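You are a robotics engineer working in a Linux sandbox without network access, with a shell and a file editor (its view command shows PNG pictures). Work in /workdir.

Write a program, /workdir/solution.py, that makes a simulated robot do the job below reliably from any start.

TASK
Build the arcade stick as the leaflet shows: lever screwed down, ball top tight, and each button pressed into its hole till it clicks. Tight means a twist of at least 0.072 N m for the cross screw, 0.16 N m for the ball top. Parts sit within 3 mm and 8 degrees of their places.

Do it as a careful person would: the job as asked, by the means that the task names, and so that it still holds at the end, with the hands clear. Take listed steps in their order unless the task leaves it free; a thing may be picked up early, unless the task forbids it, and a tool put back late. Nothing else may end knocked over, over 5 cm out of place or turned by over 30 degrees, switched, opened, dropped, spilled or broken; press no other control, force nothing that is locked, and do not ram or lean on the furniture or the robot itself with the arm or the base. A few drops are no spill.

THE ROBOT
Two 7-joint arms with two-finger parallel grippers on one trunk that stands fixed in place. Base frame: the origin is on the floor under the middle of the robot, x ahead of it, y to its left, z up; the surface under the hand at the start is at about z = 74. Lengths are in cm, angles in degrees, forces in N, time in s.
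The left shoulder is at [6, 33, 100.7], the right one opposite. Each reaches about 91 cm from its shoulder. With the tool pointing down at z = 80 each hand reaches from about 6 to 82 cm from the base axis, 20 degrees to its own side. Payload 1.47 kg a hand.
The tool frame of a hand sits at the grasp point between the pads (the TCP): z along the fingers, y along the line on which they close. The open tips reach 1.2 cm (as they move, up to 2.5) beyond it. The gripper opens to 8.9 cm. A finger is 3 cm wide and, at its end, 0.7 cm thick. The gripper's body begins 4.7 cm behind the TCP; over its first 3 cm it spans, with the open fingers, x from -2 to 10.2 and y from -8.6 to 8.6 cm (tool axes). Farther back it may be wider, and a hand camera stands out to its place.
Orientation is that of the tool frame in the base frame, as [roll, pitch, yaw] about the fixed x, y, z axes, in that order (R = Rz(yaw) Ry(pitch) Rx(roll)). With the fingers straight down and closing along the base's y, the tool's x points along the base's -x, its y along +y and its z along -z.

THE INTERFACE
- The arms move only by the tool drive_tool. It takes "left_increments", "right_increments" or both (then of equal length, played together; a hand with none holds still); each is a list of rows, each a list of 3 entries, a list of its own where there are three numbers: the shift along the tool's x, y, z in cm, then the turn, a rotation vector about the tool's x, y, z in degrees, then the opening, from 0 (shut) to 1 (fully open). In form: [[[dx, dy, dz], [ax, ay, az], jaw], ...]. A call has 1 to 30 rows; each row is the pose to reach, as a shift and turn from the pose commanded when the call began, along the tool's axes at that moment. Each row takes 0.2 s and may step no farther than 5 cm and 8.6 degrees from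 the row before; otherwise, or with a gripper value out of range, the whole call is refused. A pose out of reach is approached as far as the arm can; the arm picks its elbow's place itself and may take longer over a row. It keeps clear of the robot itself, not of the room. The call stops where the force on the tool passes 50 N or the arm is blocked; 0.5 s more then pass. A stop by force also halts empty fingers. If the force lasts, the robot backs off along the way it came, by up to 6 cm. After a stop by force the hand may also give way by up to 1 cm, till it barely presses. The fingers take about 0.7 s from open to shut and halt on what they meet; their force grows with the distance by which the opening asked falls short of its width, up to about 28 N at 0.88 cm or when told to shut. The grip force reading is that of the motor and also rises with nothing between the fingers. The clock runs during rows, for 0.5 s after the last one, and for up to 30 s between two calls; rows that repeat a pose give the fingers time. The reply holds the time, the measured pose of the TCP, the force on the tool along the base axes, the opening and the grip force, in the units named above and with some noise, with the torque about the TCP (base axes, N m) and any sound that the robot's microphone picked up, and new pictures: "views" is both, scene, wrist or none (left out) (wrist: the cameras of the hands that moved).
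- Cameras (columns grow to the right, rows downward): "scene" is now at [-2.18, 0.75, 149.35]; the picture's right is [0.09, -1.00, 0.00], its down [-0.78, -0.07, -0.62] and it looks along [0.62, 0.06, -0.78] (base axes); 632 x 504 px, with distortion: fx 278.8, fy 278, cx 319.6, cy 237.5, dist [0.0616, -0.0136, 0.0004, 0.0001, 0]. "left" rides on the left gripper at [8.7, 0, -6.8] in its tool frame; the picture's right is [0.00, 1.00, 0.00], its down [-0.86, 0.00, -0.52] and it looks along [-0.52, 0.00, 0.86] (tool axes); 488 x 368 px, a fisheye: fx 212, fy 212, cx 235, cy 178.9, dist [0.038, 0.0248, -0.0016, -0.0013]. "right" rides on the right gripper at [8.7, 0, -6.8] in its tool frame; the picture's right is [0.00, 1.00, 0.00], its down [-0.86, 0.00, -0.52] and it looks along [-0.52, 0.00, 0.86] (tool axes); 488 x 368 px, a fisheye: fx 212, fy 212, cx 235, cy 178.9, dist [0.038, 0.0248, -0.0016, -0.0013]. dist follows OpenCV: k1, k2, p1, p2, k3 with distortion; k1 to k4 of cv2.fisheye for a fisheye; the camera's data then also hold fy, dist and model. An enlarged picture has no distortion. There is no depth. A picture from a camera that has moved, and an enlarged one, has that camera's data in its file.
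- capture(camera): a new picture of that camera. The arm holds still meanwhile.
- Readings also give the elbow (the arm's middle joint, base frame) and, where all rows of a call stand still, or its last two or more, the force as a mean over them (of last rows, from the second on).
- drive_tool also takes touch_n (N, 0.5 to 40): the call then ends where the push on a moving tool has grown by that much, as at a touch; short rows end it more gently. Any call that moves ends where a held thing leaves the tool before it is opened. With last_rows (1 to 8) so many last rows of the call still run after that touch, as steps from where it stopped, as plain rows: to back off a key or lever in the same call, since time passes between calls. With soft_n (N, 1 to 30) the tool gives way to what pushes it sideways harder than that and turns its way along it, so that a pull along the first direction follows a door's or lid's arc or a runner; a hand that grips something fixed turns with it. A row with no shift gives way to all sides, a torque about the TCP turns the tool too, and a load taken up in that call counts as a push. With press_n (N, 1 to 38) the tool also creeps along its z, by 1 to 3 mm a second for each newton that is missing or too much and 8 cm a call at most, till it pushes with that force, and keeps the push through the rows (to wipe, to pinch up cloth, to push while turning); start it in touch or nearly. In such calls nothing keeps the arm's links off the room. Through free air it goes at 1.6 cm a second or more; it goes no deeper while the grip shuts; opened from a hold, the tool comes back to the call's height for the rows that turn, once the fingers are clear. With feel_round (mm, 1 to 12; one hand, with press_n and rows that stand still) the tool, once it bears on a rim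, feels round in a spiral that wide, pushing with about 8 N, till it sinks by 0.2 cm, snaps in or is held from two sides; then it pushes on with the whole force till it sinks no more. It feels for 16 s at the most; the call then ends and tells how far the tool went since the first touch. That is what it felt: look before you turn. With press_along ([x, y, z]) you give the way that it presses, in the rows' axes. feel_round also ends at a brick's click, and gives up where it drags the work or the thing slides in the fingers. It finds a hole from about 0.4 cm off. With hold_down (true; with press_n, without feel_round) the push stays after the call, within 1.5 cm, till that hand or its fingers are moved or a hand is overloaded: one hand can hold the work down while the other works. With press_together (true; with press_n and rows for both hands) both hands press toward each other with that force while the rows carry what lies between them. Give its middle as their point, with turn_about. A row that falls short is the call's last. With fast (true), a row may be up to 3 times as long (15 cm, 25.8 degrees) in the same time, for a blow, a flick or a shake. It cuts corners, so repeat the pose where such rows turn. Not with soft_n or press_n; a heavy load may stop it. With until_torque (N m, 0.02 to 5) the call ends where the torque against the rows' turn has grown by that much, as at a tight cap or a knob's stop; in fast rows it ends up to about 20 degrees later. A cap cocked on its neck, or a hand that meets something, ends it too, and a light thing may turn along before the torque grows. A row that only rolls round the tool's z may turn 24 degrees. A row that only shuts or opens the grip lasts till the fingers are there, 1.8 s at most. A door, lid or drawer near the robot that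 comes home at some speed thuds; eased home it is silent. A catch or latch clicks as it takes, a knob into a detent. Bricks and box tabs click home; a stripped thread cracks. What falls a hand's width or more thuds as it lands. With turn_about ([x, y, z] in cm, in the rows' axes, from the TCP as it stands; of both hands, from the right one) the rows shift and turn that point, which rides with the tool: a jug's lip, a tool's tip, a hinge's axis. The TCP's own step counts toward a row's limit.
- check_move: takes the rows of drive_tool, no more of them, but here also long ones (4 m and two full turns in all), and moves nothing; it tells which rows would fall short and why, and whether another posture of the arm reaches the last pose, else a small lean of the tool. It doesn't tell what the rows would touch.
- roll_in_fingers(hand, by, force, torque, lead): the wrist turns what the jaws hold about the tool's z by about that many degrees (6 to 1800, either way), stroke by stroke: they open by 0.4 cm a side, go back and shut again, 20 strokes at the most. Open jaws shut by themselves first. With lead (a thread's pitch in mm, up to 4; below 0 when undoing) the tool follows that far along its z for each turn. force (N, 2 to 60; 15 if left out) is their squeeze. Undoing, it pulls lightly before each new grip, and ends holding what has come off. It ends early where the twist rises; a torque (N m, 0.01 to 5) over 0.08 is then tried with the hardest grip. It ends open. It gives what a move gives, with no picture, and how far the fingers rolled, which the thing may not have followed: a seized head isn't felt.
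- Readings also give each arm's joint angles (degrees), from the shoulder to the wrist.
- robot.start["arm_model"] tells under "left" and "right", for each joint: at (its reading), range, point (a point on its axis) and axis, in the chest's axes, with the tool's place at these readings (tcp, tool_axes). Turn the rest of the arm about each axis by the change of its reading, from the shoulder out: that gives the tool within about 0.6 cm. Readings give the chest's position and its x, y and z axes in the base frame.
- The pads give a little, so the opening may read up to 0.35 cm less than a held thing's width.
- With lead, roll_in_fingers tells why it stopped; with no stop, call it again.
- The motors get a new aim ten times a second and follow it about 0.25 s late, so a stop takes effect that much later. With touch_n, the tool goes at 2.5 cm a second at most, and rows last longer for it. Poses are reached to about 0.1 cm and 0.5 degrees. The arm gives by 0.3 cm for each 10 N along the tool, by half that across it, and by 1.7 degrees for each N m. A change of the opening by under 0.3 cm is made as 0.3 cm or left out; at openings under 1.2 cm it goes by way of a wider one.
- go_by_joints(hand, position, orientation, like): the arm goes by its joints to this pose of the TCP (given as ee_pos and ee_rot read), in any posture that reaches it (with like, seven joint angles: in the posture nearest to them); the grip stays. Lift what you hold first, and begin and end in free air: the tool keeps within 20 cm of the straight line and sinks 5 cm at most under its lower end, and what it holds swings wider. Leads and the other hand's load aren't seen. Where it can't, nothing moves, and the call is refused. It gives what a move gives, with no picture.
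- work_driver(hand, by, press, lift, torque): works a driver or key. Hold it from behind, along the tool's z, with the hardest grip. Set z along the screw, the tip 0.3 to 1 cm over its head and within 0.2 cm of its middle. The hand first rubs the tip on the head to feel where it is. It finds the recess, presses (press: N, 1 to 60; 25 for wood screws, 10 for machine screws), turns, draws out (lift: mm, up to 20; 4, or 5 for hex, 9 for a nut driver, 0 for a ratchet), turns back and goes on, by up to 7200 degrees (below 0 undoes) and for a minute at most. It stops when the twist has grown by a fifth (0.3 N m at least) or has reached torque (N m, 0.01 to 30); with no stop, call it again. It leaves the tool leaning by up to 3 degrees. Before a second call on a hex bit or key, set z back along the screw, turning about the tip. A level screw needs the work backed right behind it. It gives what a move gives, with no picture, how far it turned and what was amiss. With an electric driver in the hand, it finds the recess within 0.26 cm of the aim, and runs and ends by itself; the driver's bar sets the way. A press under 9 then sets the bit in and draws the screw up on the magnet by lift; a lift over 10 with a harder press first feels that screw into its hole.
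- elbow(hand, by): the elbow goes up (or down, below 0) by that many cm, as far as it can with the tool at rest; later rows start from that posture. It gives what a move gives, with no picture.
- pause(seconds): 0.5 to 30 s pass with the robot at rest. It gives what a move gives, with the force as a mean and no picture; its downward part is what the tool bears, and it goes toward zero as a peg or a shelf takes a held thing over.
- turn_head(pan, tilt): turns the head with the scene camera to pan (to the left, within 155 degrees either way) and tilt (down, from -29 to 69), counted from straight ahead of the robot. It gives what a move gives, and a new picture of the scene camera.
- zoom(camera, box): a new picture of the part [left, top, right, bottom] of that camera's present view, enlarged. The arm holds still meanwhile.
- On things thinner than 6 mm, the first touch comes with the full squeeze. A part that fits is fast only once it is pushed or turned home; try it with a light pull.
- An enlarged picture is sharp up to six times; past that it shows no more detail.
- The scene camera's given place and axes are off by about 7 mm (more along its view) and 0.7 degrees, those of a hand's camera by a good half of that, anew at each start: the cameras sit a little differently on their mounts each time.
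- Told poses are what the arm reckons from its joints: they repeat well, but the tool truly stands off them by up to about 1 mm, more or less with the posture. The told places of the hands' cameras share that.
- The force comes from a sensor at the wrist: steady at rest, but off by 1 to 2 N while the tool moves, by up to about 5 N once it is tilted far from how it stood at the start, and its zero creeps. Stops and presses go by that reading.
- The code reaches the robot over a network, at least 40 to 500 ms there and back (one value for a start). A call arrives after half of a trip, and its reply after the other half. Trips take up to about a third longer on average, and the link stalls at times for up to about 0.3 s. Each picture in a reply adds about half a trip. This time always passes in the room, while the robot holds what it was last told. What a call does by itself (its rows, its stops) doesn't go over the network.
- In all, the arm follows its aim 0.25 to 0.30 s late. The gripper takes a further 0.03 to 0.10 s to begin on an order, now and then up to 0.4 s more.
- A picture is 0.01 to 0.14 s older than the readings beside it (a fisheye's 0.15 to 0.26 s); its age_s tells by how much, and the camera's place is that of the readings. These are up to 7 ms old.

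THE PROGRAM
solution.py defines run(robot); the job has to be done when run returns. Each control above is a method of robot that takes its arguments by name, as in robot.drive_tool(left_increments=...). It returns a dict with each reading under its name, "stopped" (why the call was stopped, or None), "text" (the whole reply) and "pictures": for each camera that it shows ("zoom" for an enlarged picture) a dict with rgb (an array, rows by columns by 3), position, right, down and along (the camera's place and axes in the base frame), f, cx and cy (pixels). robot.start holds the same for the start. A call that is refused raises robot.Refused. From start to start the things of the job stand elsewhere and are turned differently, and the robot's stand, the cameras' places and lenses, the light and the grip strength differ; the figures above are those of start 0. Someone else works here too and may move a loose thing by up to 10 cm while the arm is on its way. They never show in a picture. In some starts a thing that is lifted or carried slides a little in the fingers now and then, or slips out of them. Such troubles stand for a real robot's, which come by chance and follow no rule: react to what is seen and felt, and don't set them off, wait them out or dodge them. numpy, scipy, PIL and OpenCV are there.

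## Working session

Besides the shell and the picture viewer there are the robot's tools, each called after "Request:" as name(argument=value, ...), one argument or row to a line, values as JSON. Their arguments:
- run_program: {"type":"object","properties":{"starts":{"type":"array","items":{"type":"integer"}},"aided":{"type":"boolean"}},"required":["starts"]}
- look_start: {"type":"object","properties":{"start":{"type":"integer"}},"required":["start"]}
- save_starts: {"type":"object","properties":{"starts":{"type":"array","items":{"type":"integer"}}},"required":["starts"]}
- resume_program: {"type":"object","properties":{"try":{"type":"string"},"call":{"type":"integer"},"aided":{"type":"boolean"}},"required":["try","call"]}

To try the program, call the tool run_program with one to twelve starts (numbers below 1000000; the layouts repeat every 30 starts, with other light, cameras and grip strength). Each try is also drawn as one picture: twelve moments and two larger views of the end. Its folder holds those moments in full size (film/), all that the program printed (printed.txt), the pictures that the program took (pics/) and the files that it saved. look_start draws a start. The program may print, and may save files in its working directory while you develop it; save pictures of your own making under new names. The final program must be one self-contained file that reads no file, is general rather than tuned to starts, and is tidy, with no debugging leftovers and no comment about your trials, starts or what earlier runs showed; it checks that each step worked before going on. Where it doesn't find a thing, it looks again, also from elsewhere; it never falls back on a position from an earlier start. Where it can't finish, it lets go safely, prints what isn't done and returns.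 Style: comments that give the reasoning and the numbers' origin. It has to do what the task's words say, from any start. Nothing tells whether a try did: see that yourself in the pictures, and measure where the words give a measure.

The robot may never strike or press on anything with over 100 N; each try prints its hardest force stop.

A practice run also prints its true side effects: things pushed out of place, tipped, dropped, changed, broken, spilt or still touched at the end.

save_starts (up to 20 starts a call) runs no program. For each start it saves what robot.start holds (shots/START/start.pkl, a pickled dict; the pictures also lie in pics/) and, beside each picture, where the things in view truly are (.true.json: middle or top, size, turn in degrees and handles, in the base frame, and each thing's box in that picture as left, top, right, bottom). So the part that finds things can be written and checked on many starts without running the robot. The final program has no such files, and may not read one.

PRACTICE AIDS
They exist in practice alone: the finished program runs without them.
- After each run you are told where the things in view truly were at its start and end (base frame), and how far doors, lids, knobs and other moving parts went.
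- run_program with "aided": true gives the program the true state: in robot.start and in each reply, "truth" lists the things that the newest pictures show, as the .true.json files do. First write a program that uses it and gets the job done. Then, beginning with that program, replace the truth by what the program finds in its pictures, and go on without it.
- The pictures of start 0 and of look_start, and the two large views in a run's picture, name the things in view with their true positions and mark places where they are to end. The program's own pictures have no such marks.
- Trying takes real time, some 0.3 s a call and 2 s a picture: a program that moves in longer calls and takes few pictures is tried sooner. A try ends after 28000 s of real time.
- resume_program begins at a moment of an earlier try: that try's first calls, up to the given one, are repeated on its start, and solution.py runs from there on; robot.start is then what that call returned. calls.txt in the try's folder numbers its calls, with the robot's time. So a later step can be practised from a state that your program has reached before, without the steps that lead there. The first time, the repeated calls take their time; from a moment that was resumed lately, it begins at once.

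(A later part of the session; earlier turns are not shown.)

```bash
cd /workdir/dev && cat p2_view.py p3_parts.py
```

```text
# ---------------------------------------------------------------- pictures

class View:
    """An enlarged picture (these have no distortion), with its camera's true place.

    `error` is how the camera sits on its mount: a turn and a shift along the camera's told axes.
    """

    def __init__(self, picture, error):
        self.rgb = picture['rgb'].astype(np.float32)
        self.told_eye = np.array(picture['position'], float)
        told = np.array([picture['right'], picture['down'], picture['along']], float).T
        self.told_axes = Rotation.from_matrix(told).as_matrix()
        self.f, self.centre = picture['f'], np.array([picture['cx'], picture['cy']])
        self.floor = 0.0        # what lies under this height is inside something, and can't be seen
        self.correct(error)

    def correct(self, error):
        self.axes = self.told_axes @ turn(error[:3])
        self.eye = self.told_eye + self.told_axes @ error[3:]

    def project(self, points):
        local = (points - self.eye) @ self.axes
        return self.centre + self.f * local[..., :2] / np.maximum(local[..., 2:], 1e-3)

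    def rays(self, pixels):
        flat = (np.asarray(pixels, float) - self.centre) / self.f
        return unit(np.concatenate([flat, np.ones_like(flat[..., :1])], -1) @ self.axes.T)

    def on_plane(self, pixels, z):
        rays = self.rays(pixels)
        return self.eye + rays * (z - self.eye[2]) / np.minimum(rays[..., 2:], -1e-3)

    def scale(self, point):
        """Pixels per cm at a point."""
        return self.f / ((point - self.eye) @ self.axes[:, 2])

    def shows(self, pixels, border=2):
        size = np.array(self.rgb.shape[1::-1])
        return ((pixels >= border) & (pixels <= size - 1 - border)).all(-1)

    def colours(self, pixels, image=None):
        """The picture's values at these pixels (an array of any shape), interpolated."""
        image = self.rgb if image is None else image
        grid = pixels.astype(np.float32).reshape(-1, *pixels.shape[-2:])
        values = cv2.remap(image, grid[..., 0], grid[..., 1], cv2.INTER_LINEAR, borderMode=cv2.BORDER_REPLICATE)
        return values.reshape(*pixels.shape[:-1], *image.shape[2:])


class Camera:
    """Takes enlarged pictures of places in the room."""

    def __init__(self, robot, name, hand=None):
        self.robot, self.name, self.hand = robot, name, hand
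        self.error = np.zeros(6)
        self.lens = robot.start['pictures'][name]
        self.place = self.lens['position'], np.array([self.lens[k] for k in ('right', 'down', 'along')]).T
        if hand:
            self.mount = hand.to_tool(self.place[0]), hand.axes.T @ self.place[1]

    def eyes(self, positions, axes):
        """Where a hand's camera is at these poses of the tool."""
        return positions + axes @ self.mount[0]

    def pixels(self, points):
        """Where points lie in the whole, distorted picture."""
        eye, axes = (self.hand.to_base(self.mount[0]), self.hand.axes @ self.mount[1]) if self.hand else self.place
        x, y, z = ((points - eye - axes @ self.error[3:]) @ axes @ turn(self.error[:3])).T
        k, off_axis = self.lens['dist'], np.hypot(x, y) + 1e-9
        if self.lens['model'] == 'fisheye':
            angle = np.arctan2(off_axis, z)
            radius = angle * (1 + sum(k[i] * angle ** (2 * i + 2) for i in range(4)))
        else:
            radius = off_axis / z
            radius = radius * (1 + k[0] * radius ** 2 + k[1] * radius ** 4)
        return np.c_[self.lens['cx'] + self.lens['f'] * radius * x / off_axis,
                     self.lens['cy'] + self.lens['fy'] * radius * y / off_axis]

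    def look(self, point, radius):
        """A picture that takes in `radius` round a point."""
        if self.hand:
            # Hand pictures are up to 0.26 s old, so the arm has to have been still for that long.
            self.hand.read(self.robot.pause(seconds=0.5))
        middle, *rim = self.pixels(np.vstack([point, point + radius * np.eye(3)]))
        size = np.array(self.lens['rgb'].shape[1::-1])
        half = np.clip(np.linalg.norm(rim - middle, axis=1).max(), 28, 130 if self.hand else 200)    # 28: enlarged six times
        middle = np.clip(middle, half, size - half)
        reply = self.robot.zoom(camera=self.name, box=np.r_[middle - half, middle + half].tolist())
        view = View(reply['pictures']['zoom'], self.error)
        view.tool = self.hand and (self.hand.position, self.hand.axes, self.hand.width)
        view.load = self.hand.held.spheres() if self.hand and self.hand.held else NOTHING
        return view


# ---------------------------------------------------------------- fitting outlines to pictures

def circle(centre, radius, axes=np.eye(3), count=36):
    """Points of a circle about the z of `axes`, each with its tangent: an array (count, 2, 3)."""
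    angles = (np.arange(count) + 0.5) * 2 * np.pi / count
    out = np.c_[np.cos(angles), np.sin(angles)] @ axes[:, :2].T
    return np.stack([centre + radius * out, np.cross(axes[:, 2], out)], 1)


def segment(start, end, count):
    """Points of a straight edge with their tangents, keeping off the corners."""
    share = np.linspace(0.1, 0.9, count)[:, None]
    return np.stack([start + share * (end - start), np.tile(unit(end - start), (count, 1))], 1)


def rectangle(centre, length, width, axes, count):
    corners = centre + (np.array([(1, -1), (1, 1), (-1, 1), (-1, -1), (1, -1)]) * [length / 2, width / 2]) @ axes[:, :2].T
    return np.vstack([segment(a, b, count) for a, b in zip(corners[:-1], corners[1:])])


def edge_normals(view, outline):
    """Pixels of an outline, and the normals that point out of it (seen from above, if it is level)."""
    pixels = view.project(outline[:, 0])
    along = unit(view.project(outline[:, 0] + 0.01 * outline[:, 1]) - pixels)
    return pixels, np.c_[-along[:, 1], along[:, 0]]


def find_edges(view, outline, reach, rising=0):
    """For each point of an outline, the picture's best edge within `reach` pixels across it.

    `rising` is 1 where the picture must get lighter along the normal, -1 darker, 0 if either may be.
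    Returns the edges' pixels, the normals, and the edges' strengths (grey levels per pixel).
    """
    pixels, normals = edge_normals(view, outline)
    reach = int(math.ceil(reach))
    across = np.arange(-reach - 4, reach + 5)
    spots = pixels[:, None] + across[:, None] * normals[:, None]
    along = normals[:, None, ::-1] * [1.5, -1.5]
    profile = np.mean([view.colours(spots + k * along) for k in (-1, 0, 1)], 0)
    slope = ndimage.gaussian_filter1d(profile, 1.2, axis=1, order=1, mode='nearest')
    rising = np.broadcast_to(rising, len(outline))[:, None]
    strength = np.where(rising == 0, np.sqrt((slope ** 2).mean(2)), rising * slope.mean(2))
    peak = (strength >= np.roll(strength, 1, 1)) & (strength > np.roll(strength, -1, 1)) & (np.abs(across) <= reach)
    # The root keeps a strong edge nearby from outbidding a fair one in the right place.
    merit = np.where(peak, np.sqrt(np.maximum(strength, 0)) * np.exp(-(across / (reach + 1.0)) ** 2), 0)
    best, rows = np.clip(merit.argmax(1), 1, len(across) - 2), np.arange(len(outline))
    before, at, after = (strength[rows, best + k] for k in (-1, 0, 1))
    offset = across[best] + np.clip((after - before) / (4 * at - 2 * before - 2 * after + 1e-6), -1, 1)
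    found = pixels + offset[:, None] * normals
    return found, normals, np.where((merit.max(1) > 0) & view.shows(found, 4), at, 0)


EDGE_FLOOR = 1.2    # grey levels per pixel; the grain of the pictures stays under this


def fit(views, shape, guess, spread, reaches):
    """Moves a shape's parameters till its outline lies on the edges in the views.

    shape(parameters, view) gives the outline; with details=True also which of its points can be seen
    and how the picture changes across them. `spread` is how far each parameter may lie from the
    guess, `reaches` how far (in cm) edges are sought in each round. Returns the parameters and the
    share of the visible outline that lies within a pixel and a half of an edge.
    """
    guess, spread = np.array(guess, float), np.array(spread, float)
    now = guess.copy()
    for reach in (*reaches, None):
        targets, visible = [], 0
        for view in views:
            outline, seen, rising = shape(now, view, details=True)
            seen = seen & view.shows(view.project(outline[:, 0]), 5)
            pixels = 2 if reach is None else max(2.5, reach * view.scale(outline[:, 0].mean(0)))
            found, normals, strength = find_edges(view, outline, pixels, rising)
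            keep = seen & (strength > EDGE_FLOOR)
            visible += seen.sum()
            targets.append((view, keep, found[keep], normals[keep], np.minimum(1, strength[keep] / 4),
                            np.full(keep.sum(), max(0.7, pixels / 4))))

        def misses(parameters):
            return np.concatenate([((view.project(shape(parameters, view)[keep, 0]) - found) * normals).sum(1)
                                   for view, keep, found, normals, _, _ in targets])

        if reach is None:
            return now, float((np.abs(misses(now)) < 1.5).sum() / max(visible, 1))
        trust, usual = (np.concatenate([target[k] for target in targets]) for k in (4, 5))
        miss = misses(now)
        slopes = np.array([(misses(now + step) - miss) / 1e-3 for step in np.diag(spread * 1e-3)]).T
        change = np.zeros(len(now))
        for _ in range(6):
            # Neighbouring points share their errors, so four of them count as one.
            weight = trust / usual ** 2 / (1 + ((miss + slopes @ change) / usual) ** 2) / 4
            change = -np.linalg.solve((slopes.T * weight) @ slopes + np.eye(len(now)),
                                      (slopes.T * weight) @ miss + (now - guess) / spread)
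        now = now + change * spread


def meets_box(starts, rays, low, high):
    """Which rays, from their starts on, pass through an axis-aligned box."""
    ends = (np.array([low, high], float)[:, None] - starts) / np.where(np.abs(rays) < 1e-9, 1e-9, rays)
    return np.maximum(ends.min(0).max(1), 0) < ends.max(0).min(1)


def meets_cylinder(starts, rays, bottom, top, radius):
    """Which rays, from their starts on, pass through a cylinder about z."""
    ends = (np.array([[bottom], [top]]) - starts[:, 2]) / np.where(np.abs(rays[:, 2]) < 1e-9, 1e-9, rays[:, 2])
    speed = (rays[:, :2] ** 2).sum(1) + 1e-12
    nearest = -(starts[:, :2] * rays[:, :2]).sum(1) / speed
    inside = nearest ** 2 - ((starts[:, :2] ** 2).sum(1) - radius ** 2) / speed
    half = np.sqrt(np.maximum(inside, 0))
    return (inside > 0) & (np.maximum(np.maximum(ends.min(0), nearest - half), 0) < np.minimum(ends.max(0), nearest + half))


def behind_hand(view, points):
    """Which points the camera's own fingers and gripper hide, or what they hold."""
    if not view.tool:
        return np.zeros(len(points), bool)
    position, axes, width = view.tool
    starts, rays = (points - position) @ axes, (view.eye - points) @ axes
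    pad, tip = width / 2, tip_reach(width)
    hidden = meets_box(starts, rays, (-2.3, -5.3, -20), (2.3, 5.3, -4.5))
    for side in ([1, 1, 1], [1, -1, 1]):
        for low, high in (((-1.6, pad - 0.03, tip - 4.6), (1.6, pad + 0.8, tip + 0.1)),           # pad
                          ((-0.9, pad, tip - 5.5), (0.9, pad + 1.35, tip - 0.75)),                # rib
                          ((-1.8, pad - 0.25, tip - 10), (1.8, pad + 4.5, tip - 4.4))):           # knuckles
            hidden |= meets_box(starts * side, rays * side, low, high)
    for *centre, radius in view.load:
        hidden |= np.linalg.norm(np.cross(centre - starts, unit(rays)), axis=1) < 0.85 * radius
    return hidden


class Solid:
    """A part made of cylinders about its z (bottom, top, radius) and boxes (low, high corner).

    Its outline consists of the cylinders' sides, any `lines`, sharp `rims` (height, radius) and `rounds`:
    rims (height, radius) that are rounded off by a third number, which is below 0 for a lower edge.
    """

    def __init__(self, cylinders=(), rims=(), boxes=(), lines=np.zeros((0, 2, 3)), rising=0, rounds=()):
        self.cylinders, self.boxes, self.rising, self.rounds = cylinders, boxes, rising, rounds
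        self.lines = np.vstack([lines] + [circle(z * UP, r, count=int(np.clip(30 * r, 20, 40))) for z, r in rims])

    def outline(self, origin, axes, view, details=False):
        eye = (view.eye - origin) @ axes
        lines, blunt = [self.lines], [np.zeros(len(self.lines), bool)]
        for z, radius, corner in self.rounds:
            # A round edge shows only where the line of sight grazes it.
            rim = circle((z - corner) * UP, radius - abs(corner), count=40)
            out, sight = np.cross(rim[:, 1], UP), eye - rim[:, 0]
            slope = np.arctan(-(out * sight).sum(1) / sight[:, 2])[:, None]
            rim[:, 0] += abs(corner) * (np.cos(slope) * out + np.sin(slope) * UP)
            lines.append(rim)
            blunt.append(slope[:, 0] * np.sign(corner) < -0.1)
        for bottom, top, radius in self.cylinders:
            aside = math.degrees(math.acos(min(1, radius / (math.hypot(eye[0], eye[1]) + 1e-9))))
            for side in (-aside, aside):
                foot = radius * heading(bearing(eye) + side)
                lines.append(segment(foot + bottom * UP, foot + top * UP, int(np.clip(5 * (top - bottom) / radius, 2, 12))))
                blunt.append(np.zeros(len(lines[-1]), bool))
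        local = np.vstack(lines)
        outline = local @ axes.T
        outline[:, 0] += origin
        if not details:
            return outline
        starts, slack = local[:, 0], 0.015      # so that no face hides its own edges
        hidden = np.concatenate(blunt) | behind_hand(view, outline[:, 0]) | (outline[:, 0, 2] < view.floor)
        for bottom, top, radius in self.cylinders:
            hidden |= meets_cylinder(starts, eye - starts, bottom + slack, top - slack, radius - slack)
        for low, high in self.boxes:
            hidden |= meets_box(starts, eye - starts, np.add(low, slack), np.subtract(high, slack))
        return outline, ~hidden, self.rising


EDGE_WAYS = 12


def edge_maps(rgb, blur):
    """For each of twelve directions, how clearly the picture has an edge across it (0 to 1)."""
    # Logarithms make an edge count as much in the shade as in the light.
    smooth = cv2.GaussianBlur(np.log(rgb + 25), (0, 0), blur)
    dx, dy = (cv2.Sobel(smooth, cv2.CV_32F, *order, ksize=3) * (blur + 1) / 8 for order in ((1, 0), (0, 1)))
    xx, xy, yy = (dx * dx).mean(2), (dx * dy).mean(2), (dy * dy).mean(2)
    slopes = [np.sqrt(np.maximum(c * c * xx + 2 * c * s * xy + s * s * yy, 0))
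              for c, s, _ in (heading(180 * k / EDGE_WAYS).tolist() for k in range(EDGE_WAYS))]
    # The slope along the edge counts against it, so that mere clutter scores low.
    return np.array([np.maximum(slope - 1.5 * along, 0) / (slope + 0.03)
                     for slope, along in zip(slopes, np.roll(slopes, EDGE_WAYS // 2, 0))])


def trials(view, solid, poses, span, grain, directions=LEVEL):
    """Tries a solid in each pose (origin, axes), shifted by up to `span` along two directions.

    Yields (score, origin, axes) for each pose's best shift. `grain` is the shifts' step in cm.
    """
    scale = view.scale(poses[0][0])
    maps = np.pad(edge_maps(view.rgb, max(1.0, 0.8 * grain * scale)), ((0, 0), (1, 1), (1, 1)))
    steps = np.arange(-round(span / grain), round(span / grain) + 1) * grain
    shifts = np.stack(np.meshgrid(steps, steps), -1).reshape(-1, 2)
    for origin, axes in poses:
        outline, seen, _ = solid.outline(origin, axes, view, details=True)
        if seen.sum() < 12:
            yield 0.0, origin, axes
            continue
        pixels, normals = edge_normals(view, outline[seen])
        way = np.round(np.arctan2(normals[:, 1], normals[:, 0]) * EDGE_WAYS / np.pi).astype(int) % EDGE_WAYS
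        moves = np.array([(view.project(outline[seen, 0] + 0.1 * d) - pixels) / 0.1 for d in directions])
        spots = (pixels + np.tensordot(shifts, moves, 1) + 1.5).astype(np.int32)
        scores = maps[way, spots[..., 1].clip(0, maps.shape[1] - 1), spots[..., 0].clip(0, maps.shape[2] - 1)].mean(1)
        yield float(scores.max()), origin + shifts[scores.argmax()] @ directions, axes


def search(*arguments):
    """The best of the trials."""
    return max(trials(*arguments), key=lambda item: item[0])


def settle(views, solid, origin, axes, shifts, turns, reaches, pivot=np.zeros(3)):
    """Fits a solid's pose. It may move by about each of `shifts`, and turn round its point `pivot` by each of `turns`.

    Returns the origin, the axes and the share of the outline that was found.
    """
    shifts, turns = np.reshape(shifts, (-1, 3)), np.reshape(turns, (-1, 3))

    def pose(amounts):
        turned = turn(amounts[len(shifts):] @ turns) @ axes
        return origin + amounts[:len(shifts)] @ shifts + (axes - turned) @ pivot, turned

    count = len(shifts) + len(turns)
    amounts, share = fit(views, lambda amounts, view, details=False: solid.outline(*pose(amounts), view, details),
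                         np.zeros(count), np.ones(count), reaches)
    return (*pose(amounts), share)


# ---------------------------------------------------------------- the parts
# All sizes were measured by fitting these outlines to close pictures from several sides.

# The case's frame lies in the middle of its top, with x from the lever's end to the buttons' end.
CASE_TOP = TABLE + 5.2
CASE_LENGTH, CASE_WIDTH = 29.0, 18.0
SQUARE_HOLE, SQUARE_SIDE = np.array([-8.0, 0, 0]), 3.48
SCREW_HOLES = [SQUARE_HOLE + [0, 3.4, 0], SQUARE_HOLE - [0, 3.4, 0]]
# The buttons in the leaflet's order (steps 6 to 8), each with its hole's place and radius.
BUTTON_HOLES = {name: (np.array([x, y, 0.0]), radius) for name, x, y, radius in (
    ('white', 3.2, 6.4, 1.2), ('grey', 7.7, 6.4, 1.2),
    ('red', 2.0, 0.4, 1.5), ('yellow', 6.0, 1.6, 1.5), ('green', 10.2, 1.6, 1.5),
    ('blue', 1.4, -4.0, 1.5), ('orange', 5.6, -2.8, 1.5), ('pink', 9.8, -2.8, 1.5))}


def case_solid(filled=()):
    """The case's top: the cream disc, and the dark holes that aren't `filled` yet."""
    disc = circle(np.array([-7.7, -0.05, 0]), 5.6, count=48)
    holes = [circle(place, radius, count=20) for name, (place, radius) in BUTTON_HOLES.items() if name not in filled]
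    if 'lever' not in filled:
        holes += [rectangle(SQUARE_HOLE, SQUARE_SIDE, SQUARE_SIDE, np.eye(3), 8)]
        holes += [circle(place, 0.25, count=10) for place in SCREW_HOLES]
    lines = np.vstack([disc] + holes)
    return Solid(lines=lines, rising=np.where(np.arange(len(lines)) < len(disc), -1, 1))


# The lever's frame lies under its foot, with y along the plate.
PLATE_TOP, PLATE_WIDTH, PLATE_LENGTH = 3.25, 4.4, 8.8
LEVER_HEIGHT = 7.4
PLATE_OUTLINE = np.vstack([rectangle(PLATE_TOP * UP, PLATE_WIDTH, PLATE_LENGTH, np.eye(3), 14)]
                          + [circle(np.array([0, y, PLATE_TOP]), 0.3, count=12) for y in (-3.4, 3.4)])
LEVER = Solid([(PLATE_TOP, 3.45, 0.9), (3.45, 6.35, 0.45), (6.35, LEVER_HEIGHT, 0.3)], [(3.45, 0.9), (6.35, 0.45)],
              [((-2.2, -4.4, 3.0), (2.2, 4.4, PLATE_TOP))], PLATE_OUTLINE)
PLATE_HOLE = Solid(lines=circle(np.zeros(3), 0.3, count=24), rising=1)

# A screw's frame lies under its head, with z from the tip to the head. Lying, it rests on the head's
# rim and on its tip, 80 degrees from upright.
SCREW_LENGTH, HEAD_RADIUS = 1.4, 0.448
SCREW = Solid([(-1.27, 0, 0.236), (0, 0.28, HEAD_RADIUS), (0.28, 0.423, 0.368)],
              [(-1.295, 0.233), (0, HEAD_RADIUS), (0.28, HEAD_RADIUS), (0.423, 0.368), (0.423, 0.287)])


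def tipped(yaw, tilt):
    """Axes of a part whose z leans by `tilt` toward the heading `yaw`."""
    return turn(yaw * UP) @ turn([0, tilt, 0])


# What the camera sees of the fully open fingers, in the tool frame: ends, outer and inner edges.
FINGER_OUTLINE = np.vstack([
    segment(*(np.array(edge) * [1, side, 1])[::-side], 5) for side in (1, -1) for edge in (
        ((1.5, 4.75, 1.0), (1.5, 5.2, 1.0)), ((1.5, 5.24, 0.9), (1.5, 5.24, -0.3)), ((-1.5, 4.48, -1.0), (-1.5, 4.48, 0.7)))])


def calibrate(hand, origin, axes, views):
    """Finds how a hand's camera sits on its mount, from `views` and pictures of the case with the hand turned.

    The case stays put and the fingers ride along, so whatever makes them seem out of place is the
    mount's error. Returns the case's pose as this arm reckons it.
    """
    camera, shoulder, solid, close = hand.camera, hand.arm.shoulder, case_solid(), []
    outward, distance = bearing(origin - shoulder), level_gap(origin, shoulder)
    for facing, height, lean in ((-140, 16, 0), (-70, 16, 0), (0, 16, 0), (0, 11, 25), (70, 16, 0), (140, 16, 0)):
        # Beyond 60 cm the hand stays nearer and tips outward, so that it can turn and still see the case.
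        back = max(distance - 60, 0)
        position = origin + height * UP - back * heading(outward) - 0.2 * lean * heading(outward)
        tool = turn(-1.8 * back * heading(outward + 90)) @ tool_axes(outward + facing, lean)
        if hand.travel(position, tool):
            close.append(camera.look(origin, 14))
    if len(close) < 3:
        raise Failed(f'the {hand.name} hand cannot look at the case from enough sides')
    found = [search(view, solid, [(origin, turn(a * UP) @ axes) for a in range(-6, 7, 2)], 3, 0.15) for view in close]
    origin = np.median([place for _, place, _ in found], 0)
    yaw = bearing(np.mean([turned[:, 0] for _, _, turned in found], 0))
    views = close + views

    def shape(values, view, details=False):
        view.correct(values[:6])
        place = at_height(values[6:8], CASE_TOP) + values[9:].reshape(-1, 3)[views.index(view)]
        outline, seen, rising = solid.outline(place, turn(values[8] * UP), view, True)
        fingers = FINGER_OUTLINE @ view.tool[1].T + [view.tool[0], np.zeros(3)]
        outline, always = np.vstack([outline, fingers]), np.ones(len(fingers), bool)
        return (outline, np.r_[seen, always], np.r_[rising, always]) if details else outline

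    # The mount is off by about 0.4 degrees and 0.4 cm, and each posture by 0.4 mm, by the robot's description.
    values, share = fit(views, shape, np.r_[np.zeros(6), origin[:2], yaw, np.zeros(3 * len(views))],
                        [0.5] * 3 + [0.4] * 3 + [1, 1, 2] + [0.04] * 3 * len(views), (1.0, 0.7, 0.4, 0.3, 0.2, 0.1))
    if share < 0.5:
        raise Failed(f'the {hand.name} camera could not be matched to the case')
    camera.error = values[:6]
    for view in views:
        view.correct(camera.error)
    return at_height(values[6:8], CASE_TOP), turn(values[8] * UP)


def mirrored(count, *edges):
    """Straight edges, each with its mirror images in x and y."""
    return np.vstack([segment(*np.array(edge) * [x, y, 1], count) for x in (-1, 1) for y in (-1, 1) for edge in edges])


# The driver's frame lies at its tip, which stands 0.6 above the table in the block. The green end of its bar
# points along y; pushed in, it sets the driver to drive in.
DRIVER_TIP, DRIVER_LENGTH, DRIVER_SIDE = TABLE + 0.6, 22.1, 4.2
DRIVER_CROSS = np.vstack([segment(*(np.array([(x, -0.12 * side, DRIVER_LENGTH) for x in (0.12, 0.6)]) @ turn(a * UP))[::side], 4)
                          for a in (0, 90, 180, 270) for side in (-1, 1)])       # painted white on its top
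DRIVER_TOP = rectangle(21.65 * UP, 4.12, 4.12, np.eye(3), 10)
DRIVER_SIDES = mirrored(10, ((2.08, 1.6, 12), (2.08, 1.6, 17)))
DRIVER_CHIN = mirrored(8, ((0.7, 1.91, 11.4), (1.4, 1.91, 11.4)))       # the lower edge of its body
DRIVER_RED_END = np.array([(0, -y, z) for y in (2.6, 2.9, 3.2) for z in (9.9, 10.5)])
DRIVER_BIT = mirrored(4, ((0.02, 0, 0), (0.3, 0, 0.85)), ((0.3, 0, 0.85), (0.3, 0, 2.4)), ((0.34, 0, 2.8), (0.34, 0, 4.2)))


def driver_solid(*outlines):
    return Solid(boxes=[((-2.0, -1.55, 11.4), (2.0, 1.55, 21.6))], lines=np.vstack(outlines),
                 rising=np.concatenate([np.full(len(lines), -(lines is DRIVER_CROSS)) for lines in outlines]))


# The washer's frame lies in the middle of its upper face; on its peg that is 3 above the table.
WASHER_RADIUS, WASHER_TOP = 1.9, TABLE + 3.0
WASHER = Solid(rounds=[(0, WASHER_RADIUS, 0.01), (-0.2, WASHER_RADIUS, -0.01)], rising=1)


# The ball's frame lies in its middle; its hole is in a flat, 1.6 down its z.
BALL_RADIUS, BALL_FLAT = 1.75, 1.6


class Ball:
    """The ball top's outline: that of a sphere about its frame's origin."""

    @staticmethod
    def outline(origin, axes, view, details=False):
        distance = np.linalg.norm(view.eye - origin)
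        toward = (view.eye - origin) / distance
        across = unit(np.cross(view.axes[:, 1], toward))
        outline = circle(origin + toward * BALL_RADIUS ** 2 / distance,
                         BALL_RADIUS * math.sqrt(1 - (BALL_RADIUS / distance) ** 2),
                         np.array([across, np.cross(toward, across), toward]).T, 48)
        return (outline, ~behind_hand(view, outline[:, 0]), 0) if details else outline


# A button's frame lies under its foot. Both sizes have the same profile, counted from their hole's radius.
FLANGE_BOTTOM, FLANGE_BEYOND, BUTTON_HEIGHT = 2.415, 0.176, 3.155


def button_solid(hole):
    body, flange, cap = hole - 0.015, hole + FLANGE_BEYOND, hole - 0.25
    return Solid([(0.41, FLANGE_BOTTOM, body), (FLANGE_BOTTOM, 2.66, flange), (2.66, 2.99, cap)],
                 [(FLANGE_BOTTOM, flange), (2.79, hole - 0.2)],
                 rounds=[(0, body, -0.41), (2.785, flange, 0.13), (BUTTON_HEIGHT, cap, 0.17)])
```

```bash
cd /workdir/dev && cat p4_find.py
```

```text
# ---------------------------------------------------------------- finding things on the table

class Kind:
    """How one kind of thing looks from above, and what room it takes.

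    As it is first found, its frame lies at height `z`. `flat` is its clearest outline, which lies
    in one level plane; `probe` are points in that plane that have its `colour`. It looks the same
    again when turned by `period` degrees (0 for a round thing). Upright it fills `prisms` (x, y, top,
    length, width, radius); carried or tipped over it lies within `spheres` (x, y, z, radius). A loose
    part can lie in each of `rests`, given as {tilt: height of its frame}; the first is how it is needed.
    """

    def __init__(self, solid, z, flat, probe, colour, period, prisms, spheres=NOTHING, rests=()):
        self.solid, self.z, self.flat, self.probe = solid, z, flat, probe[:, 0]
        self.colour, self.period, self.prisms, self.spheres = np.array(colour), period, prisms, np.array(spheres)
        self.size, self.rests = np.linalg.norm(flat[:, 0, :2], axis=1).max(), dict(rests)
        self.middle = flat[0, 0, 2] * UP
        self.centre = self.spheres[:, :3].mean(0) if len(spheres) else self.middle

    def nearest_rest(self, axes):
        return min(self.rests, key=lambda tilt: abs(tilt - tilt_of(axes)), default=0)

    def resting(self, floor, yaw, tilt):
        """Its pose when it lies on the point `floor`."""
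        axes = tipped(yaw, tilt)
        return floor + self.rests[tilt] * UP - axes @ self.centre * [1, 1, 0], axes

    def blocks(self, origin, axes):
        if axes[2, 2] < 0.9:
            centres = origin + self.spheres[:, :3] @ axes.T
            return [Block(centre, centre[2] + radius, radius=radius) for centre, radius in zip(centres, self.spheres[:, 3])]
        return [Block(origin + axes @ [x, y, 0], origin[2] + top, length, width, bearing(axes[:, 0]), radius)
                for x, y, top, length, width, radius in self.prisms]


def ring(z, radius, count=24):
    return circle(z * UP, radius, count=count)


def button_kind(name, colour):
    hole = BUTTON_HOLES[name][1]
    flat = np.vstack([ring(3.0, hole + 0.145), ring(3.0, hole - 0.25)])
    return Kind(button_solid(hole), TABLE, flat, ring(3.0, 0.6, 8), colour, 0,
                [(0, 0, BUTTON_HEIGHT, 0, 0, hole + FLANGE_BEYOND)], [(0, 0, z, hole + 0.2) for z in (1.0, 2.2)],
                {0: 0, 85: hole - 0.05, 180: BUTTON_HEIGHT})


def wooden_kind(length, width, top, colour, extras):
    flat = rectangle(top * UP, length, width, np.eye(3), 16)
    probe = rectangle(top * UP, length - 1.5, width - 1.2, np.eye(3), 4)
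    return Kind(Solid(lines=flat), TABLE, flat, probe, colour, 180, [(0, 0, top, length, width, 0)] + extras)


# Colours are logarithms of ratios to the table's: brightness, red over green, blue over green.
BUTTON_COLOURS = dict(white=(0.45, 0.02, -0.02), grey=(-0.1, 0, 0), red=(-0.45, 1.05, 0.02),
                      yellow=(0, 0.16, -1.1), green=(-0.3, -0.6, -0.5), blue=(-0.25, -0.4, 0.5),
                      orange=(-0.15, 0.55, -0.72), pink=(0.24, 0.42, 0.17))
BLOCK_HEIGHT, RACK_HEIGHT, RACK_PEGS = 7.0, 1.6, (-6, -1.4)
SCREWS = ('first screw', 'second screw')
KINDS = {
    'case': Kind(case_solid(), CASE_TOP, case_solid().lines[::2], circle(SQUARE_HOLE, 4.5, count=8), (0.38, 0.04, -0.2),
                 360, [(0, 0, 0, CASE_LENGTH, CASE_WIDTH, 0)]),
    'driver': Kind(driver_solid(DRIVER_TOP, DRIVER_CROSS, DRIVER_SIDES, DRIVER_CHIN), DRIVER_TIP,
                   np.vstack([DRIVER_TOP, DRIVER_CROSS]), ring(21.8, 1.3, 8), (-0.42, -0.63, -0.43), 90,
                   [(0, 0, DRIVER_LENGTH, DRIVER_SIDE, DRIVER_SIDE, 0), (0, 0, 11, 1.2, 6.8, 0)],
                   [(0, 0, z, 0.6) for z in (0.5, 2, 3.5, 5, 6.5)] + [(0, 0, 8.5, 1.6), (0, 0, 11.5, 3.5), (0, 0, 15, 3)]),
    'block': wooden_kind(10.5, 7, BLOCK_HEIGHT, (-0.16, 0.18, -0.35), []),
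    'rack': wooden_kind(16, 5, RACK_HEIGHT, (-0.05, 0.15, -0.22), [(x, 0, 3.3, 0, 0, 0.5) for x in RACK_PEGS]),
    'washer': Kind(WASHER, WASHER_TOP, ring(0, WASHER_RADIUS), ring(0, 1.2, 8), (-0.75, 0, 0), 0,
                   [(0, 0, 0, 0, 0, WASHER_RADIUS)], [(*point, 0.6) for point in ring(-0.1, 1.35, 8)[:, 0]], {0: 0.2}),
    'lever': Kind(LEVER, TABLE, np.vstack([PLATE_OUTLINE, ring(PLATE_TOP, 0.9, 16)]), ring(PLATE_TOP, 0.7, 8),
                  (-0.65, 0, 0), 180, [(0, 0, PLATE_TOP, PLATE_WIDTH, PLATE_LENGTH, 0), (0, 0, LEVER_HEIGHT, 0, 0, 0.5)],
                  [(0, 0, 1.7, 2.5), (0, 0, 6.4, 1.1)] + [(x, y, 3.1, 1.4) for x in (-1.2, 1.2) for y in (-3.4, 3.4)],
                  {0: 0}),
    **{name: button_kind(name, colour) for name, colour in BUTTON_COLOURS.items()},
    'ball': Kind(Ball, TABLE + 1.66, ring(0, BALL_RADIUS + 0.05), ring(0, 1.1, 8), (-0.62, 1.2, 0.04), 0,
                 [(0, 0, BALL_RADIUS, 0, 0, BALL_RADIUS)], [(0, 0, 0, BALL_RADIUS)], dict.fromkeys(range(0, 181, 5), 1.66)),
    **{name: Kind(SCREW, TABLE + 0.45, ring(-0.48, 1.0), ring(0, 0.1), (0, 0, 0), 360,
                  [(0, 0, 0.45, 0, 0, HEAD_RADIUS)], [(0, 0, 0.1, 0.55), (0, 0, -0.9, 0.55)], {80: 0.45, 180: 0.42})
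       for name in SCREWS}}


def tints(view):
    """Each pixel's colour against the table's, which fills most of any wide view."""
    logs = np.log(view.rgb + 10)
    red, green, blue = np.moveaxis(logs - np.median(logs[::8, ::8], (0, 1)), 2, 0)
    return np.dstack([(red + green + blue) / 3, red - green, blue - green]).astype(np.float32)


def likeness(tint, colour):
    """How well tints match a colour, from 0 to 1. Gloss takes up to two fifths off a colour's strength."""
    spread = np.r_[0.18, 0.1, 0.1] + 0.25 * np.abs([min(colour[0], 0), colour[1], colour[2]])
    return np.exp(-0.5 * (((tint - colour) / spread) ** 2).sum(-1)).astype(np.float32)


def uncovered(view, blocks, margin):
    """A picture that is 1 where none of these blocks, grown by `margin`, is in the way, else 0."""
    free = np.ones(view.rgb.shape[:2], np.float32)
    for block in blocks:
        out = circle(np.zeros(3), 1.0, count=16)[:, 0, :2]
        rim = block.centre[:2] + (np.sign(out) * block.half + out * (block.radius + margin)) @ block.axes.T
        corners = np.vstack([np.c_[rim, np.full(len(rim), TABLE)], np.c_[rim + block.lean, np.full(len(rim), block.top + margin)]])
        if ((corners - view.eye) @ view.axes[:, 2]).min() > 1:
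            cv2.fillConvexPoly(free, cv2.convexHull(view.project(corners).astype(np.int32)), 0)
    return free


# The part of the table that the arms can work on.
WORK_LOW, WORK_HIGH = np.array([24.0, -68.0]), np.array([98.0, 68.0])


def level_grid(view, z, grain, low, high):
    """Points of a level plane, between `low` and `high`, as far as the view may show them."""
    rows, columns = view.rgb.shape[:2]
    corners = view.on_plane([(0, 0), (columns, 0), (0, rows), (columns, rows)], z)[:, :2]
    low, high = np.maximum(low, corners.min(0)), np.minimum(high, corners.max(0))
    x, y = np.meshgrid(*(np.arange(a, b, grain) for a, b in zip(low, high)), indexing='ij')
    return np.dstack([x, y, np.full_like(x, z)])


def sweep(view, kind, others, low, high):
    """Slides and turns a kind's flat outline over a view. Returns the three best poses, as (origin, axes)."""
    grain = 0.15 if kind.size < 3 else 0.3
    points = level_grid(view, kind.z + kind.flat[0, 0, 2], grain, low - kind.size, high + kind.size)
    if min(points.shape[:2]) < 8:
        return []
    pixels = view.project(points)
    free = view.colours(pixels, uncovered(view, others, 0)) * view.shows(pixels)
    border = math.ceil(kind.size / grain) + 1
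    edges = np.pad(edge_maps(view.colours(pixels), 1.0) * free, ((0, 0), (border, border), (border, border)))
    alike = np.pad(likeness(view.colours(pixels, tints(view)), kind.colour) * free, border)
    rows, columns = free.shape

    def mean_at(images, offsets):
        starts = np.round(offsets[:, :2] / grain).astype(int) + border
        return sum(image[r:r + rows, c:c + columns] for image, (r, c) in zip(images, starts)) / len(starts)

    yaws = np.arange(0, max(kind.period, 1), 2 * math.degrees(grain / kind.size))
    best, best_yaw = np.zeros(free.shape), np.zeros(free.shape)
    for yaw in yaws:
        axes = turn(yaw * UP)
        flat = kind.flat @ axes.T
        ways = np.round(np.arctan2(-flat[:, 1, 1], flat[:, 1, 0]) * EDGE_WAYS / np.pi).astype(int) % EDGE_WAYS
        score = mean_at([edges[way] for way in ways], flat[:, 0]) * np.sqrt(mean_at([alike] * len(kind.probe), kind.probe @ axes.T))
        best_yaw[score > best] = yaw
        best = np.maximum(best, score)
    best *= ((points[..., :2] >= low) & (points[..., :2] <= high)).all(-1)
    poses = []
    while len(poses) < 3 and best.max() > 0.08:
        peak = np.unravel_index(best.argmax(), best.shape)
        poses.append((at_height(points[peak], kind.z), turn(best_yaw[peak] * UP)))
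        best[np.linalg.norm(points - points[peak], axis=2) < 2.5] = 0
    return poses


def sightings(views, kind, others, low=WORK_LOW, high=WORK_HIGH):
    """Where the views may show a thing of this kind: (score, origin, axes), best first."""
    found = []
    for view in views:
        tint = tints(view)
        for origin, axes in sweep(view, kind, others, low, high):
            turns = (-4, -2, -1, 0, 1, 2, 4) if kind.period else (0,)
            score, origin, axes = search(view, kind.solid, [(origin, turn(a * UP) @ axes) for a in turns], 0.6, 0.1)
            origin, axes, share = settle([view], kind.solid, origin, axes, 0.2 * LEVEL, [UP] if kind.period else [], (0.15,))
            colours = view.colours(view.project(origin + kind.probe @ axes.T)[None], tint)
            found.append((score * share * math.sqrt(likeness(colours, kind.colour).mean()), origin, axes))
    return sorted(found, key=lambda item: -item[0])


# The leaflet is an A3 sheet that leans back by 27 degrees. Its frame lies in the middle of its lower edge.
LEAFLET_AXES = turn([63, 0, 0])
LEAFLET = Solid(lines=rectangle(14.85 * LEAFLET_AXES[:, 1], 42, 29.7, LEAFLET_AXES, 24), rising=-1)


class LeafletBlock(Block):
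    """The room that the leaflet takes: its front leans back, and its stand reaches 20 behind the lower edge."""

    def __init__(self, origin, axes, margin):
        self.slope = LEAFLET_AXES[1:, 1]
        super().__init__(origin + 10 * axes[:, 1], TABLE + 29.7 * self.slope[1], 42, 20, bearing(axes[:, 0]), margin)
        self.lean = 29.7 * self.slope[0] * axes[:2, 1]

    def distance(self, points):
        along, behind = np.moveaxis((points[..., :2] - self.centre[:2]) @ self.axes, -1, 0)
        ahead = (points[..., 2] - TABLE) * self.slope[0] - (behind + self.half[1]) * self.slope[1]
        return np.maximum(super().distance(points),
                          np.hypot(np.maximum(ahead, 0), np.maximum(np.abs(along) - self.half[0], 0)) - self.radius)


def find_leaflet(overview, views):
    """The leaflet's pose: roughly from the head camera, which sees all of it, then from the hands' views."""
    poses = [(np.array([x, y, TABLE]), turn(yaw * UP))
             for x in range(72, 100, 8) for y in range(-40, 41, 8) for yaw in range(-120, -59, 3)]
    _, origin, axes = search(overview, LEAFLET, poses, 4, 0.4)
    origin, axes, _ = settle([overview], LEAFLET, origin, axes, LEVEL, [2 * UP], (0.8, 0.4))
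    poses = [(origin, turn(a * UP) @ axes) for a in (-1, 0, 1)]
    _, place, turned = max((search(view, LEAFLET, poses, 3, 0.15) for view in views), key=lambda item: item[0])
    # The hands see its lower edge only, which tells how far off it stands but not how far to the side.
    return settle(views, LEAFLET, origin + (place - origin) @ axes[:, 1] * axes[:, 1], turned,
                  2 * LEVEL, [2 * UP], (2.5, 1.0, 0.5))[:2]


def specks(views, kind, blocks, floor, near):
    """Places where a thing of this kind, however it lies, may stand out from a bare level surface.

    The clearest come first, and among them those close to any of the places `near`.
    """
    found, size = [], 1.0 if kind.solid is SCREW else 2.5
    for view in views:
        points = level_grid(view, floor + 0.35 * size, 0.1 * size, WORK_LOW, WORK_HIGH)
        if min(points.shape[:2]) < 30:
            continue
        pixels = view.project(points)
        tint = view.colours(pixels, tints(view))
        free = view.colours(pixels, uncovered(view, blocks, 0.45)) * view.shows(pixels, 6)
        # A median over three times the size keeps shadows and edges, and wipes the thing out.
        plain = (cv2.medianBlur(np.clip(128 + 100 * tint, 0, 255).astype(np.uint8), 31).astype(np.float32) - 128) / 100
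        odd = np.abs(tint - plain)[..., 0] if kind.solid is SCREW else np.linalg.norm(tint - plain, axis=2)
        alike = 1 if kind.solid is SCREW else likeness(tint, kind.colour)      # a screw only mirrors other things
        strength = cv2.GaussianBlur(odd * alike * free, (0, 0), 3.5)
        bare = (odd * alike < 0.1) & ((np.abs(tint) < [0.5, 0.08, 0.08]).all(2) | (floor > TABLE))
        round_about = np.round(circle(np.zeros(3), 16, count=16)[:, 0, :2]).astype(int)
        for peak in np.argwhere((strength == ndimage.maximum_filter(strength, 15)) & (strength > 0.03)):
            rows, columns = np.clip(peak + round_about, 0, np.array(free.shape) - 1).T
            line = strength[rows, columns].reshape(2, -1).min(0).max()     # an edge goes on to both sides
            merit, place = (strength[tuple(peak)] - line) * bare[rows, columns].mean() ** (2 / size), points[tuple(peak)]
            if merit > 0.06 / size and not behind_hand(view, place + ring(0, size, 8)[:, 0]).any():
                found.append((merit / (10 + min((level_gap(place, other) for other in near), default=0)), place))
    return [place for _, place in sorted(found, key=lambda item: -item[0])]


def screw_matches(view, poses):
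    """For each pose of a screw, how well its silhouette matches a close view, and its origin where that is best.

    A screw mirrors the table, so its edges are faint; but it is full of fine detail, and the table has none.
    """
    place = poses[0][0]
    scale, light = view.scale(place), np.log(view.rgb.mean(2) + 25)
    fine, coarse = (cv2.GaussianBlur(light, (0, 0), size * scale) for size in (0.02, 0.06))
    detail = cv2.GaussianBlur(np.abs(fine - coarse), (0, 0), 0.05 * scale)
    shrink = 25 / scale         # 25 pixels to the cm are enough
    busy = cv2.resize(detail / (detail + 0.012), None, fx=shrink, fy=shrink, interpolation=cv2.INTER_AREA)
    rims = [np.vstack([ring(z, radius + 0.08, 16)[:, 0] for z in (bottom - 0.08, top + 0.08)])
            for bottom, top, radius in SCREW.cylinders]
    for origin, axes in poses:
        middle = origin + axes @ KINDS[SCREWS[0]].centre
        pattern = np.zeros((71, 71), np.float32)
        for rim in rims:
            pixels = 35 + shrink * (view.project(origin + rim @ axes.T) - view.project(middle))
            cv2.fillConvexPoly(pattern, cv2.convexHull(np.round(pixels).astype(np.int32)), 1)
        scores = cv2.matchTemplate(cv2.copyMakeBorder(busy, *[15] * 4, cv2.BORDER_REPLICATE),
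                                   cv2.GaussianBlur(pattern, (0, 0), 1), cv2.TM_CCOEFF_NORMED)
        _, score, _, corner = cv2.minMaxLoc(scores)
        yield score, origin + view.on_plane((np.add(corner, 35 - 15) + 0.5) / shrink - 0.5, middle[2]) - middle, axes


def driver_by_cross(view, origin, axes, across):
    """The origin of a held driver that may have slid: where the arms of its cross are lighter than the gaps."""
    star = np.array([(0.55 if angle % 90 else 0.4) * heading(angle) + DRIVER_LENGTH * UP for angle in range(0, 360, 45)])
    places = origin + np.array([aside * across + up * UP for aside in (-0.08, 0, 0.08) for up in np.arange(-2.5, 1.5, 0.03)])
    red = view.colours(view.project(places[:, None] + star @ axes.T))[..., 0]
    return places[(red[:, ::2].min(1) - red[:, 1::2].max(1)).argmax()]


def ball_axes(looks):
    """How the ball lies, from views of it with its middle in each. If no hole shows, that must be underneath."""
    axes = np.array([tipped(yaw, tilt) for tilt in range(30, 180, 3)
                     for yaw in np.arange(0, 360, 3 / math.sin(math.radians(tilt)))])
    inside, around = (np.einsum('nab,kb->nka', axes, ring(-BALL_FLAT, radius, 8)[:, 0]) for radius in (0.17, 0.55))
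    darkness, weights = [], []
    for view, middle in looks:
        dark, light = (np.log(view.colours(view.project(middle + points))[..., 0] + 10) for points in (inside, around))
        darkness.append(np.percentile(light, 25, axis=1) - dark.mean(1))
        # A view counts by how squarely it would face the hole.
        weights.append(np.clip((unit(middle + inside[:, 0] - view.eye) * axes[:, :, 2]).sum(1) - 0.2, 0, 0.5))
    score = (np.array(darkness) * weights).sum(0) / (np.sum(weights, 0) + 0.05)
    return axes[score.argmax()] if score.max() > 0.22 else np.eye(3)      # the hole gives 0.4 or more, gloss under 0.1
```

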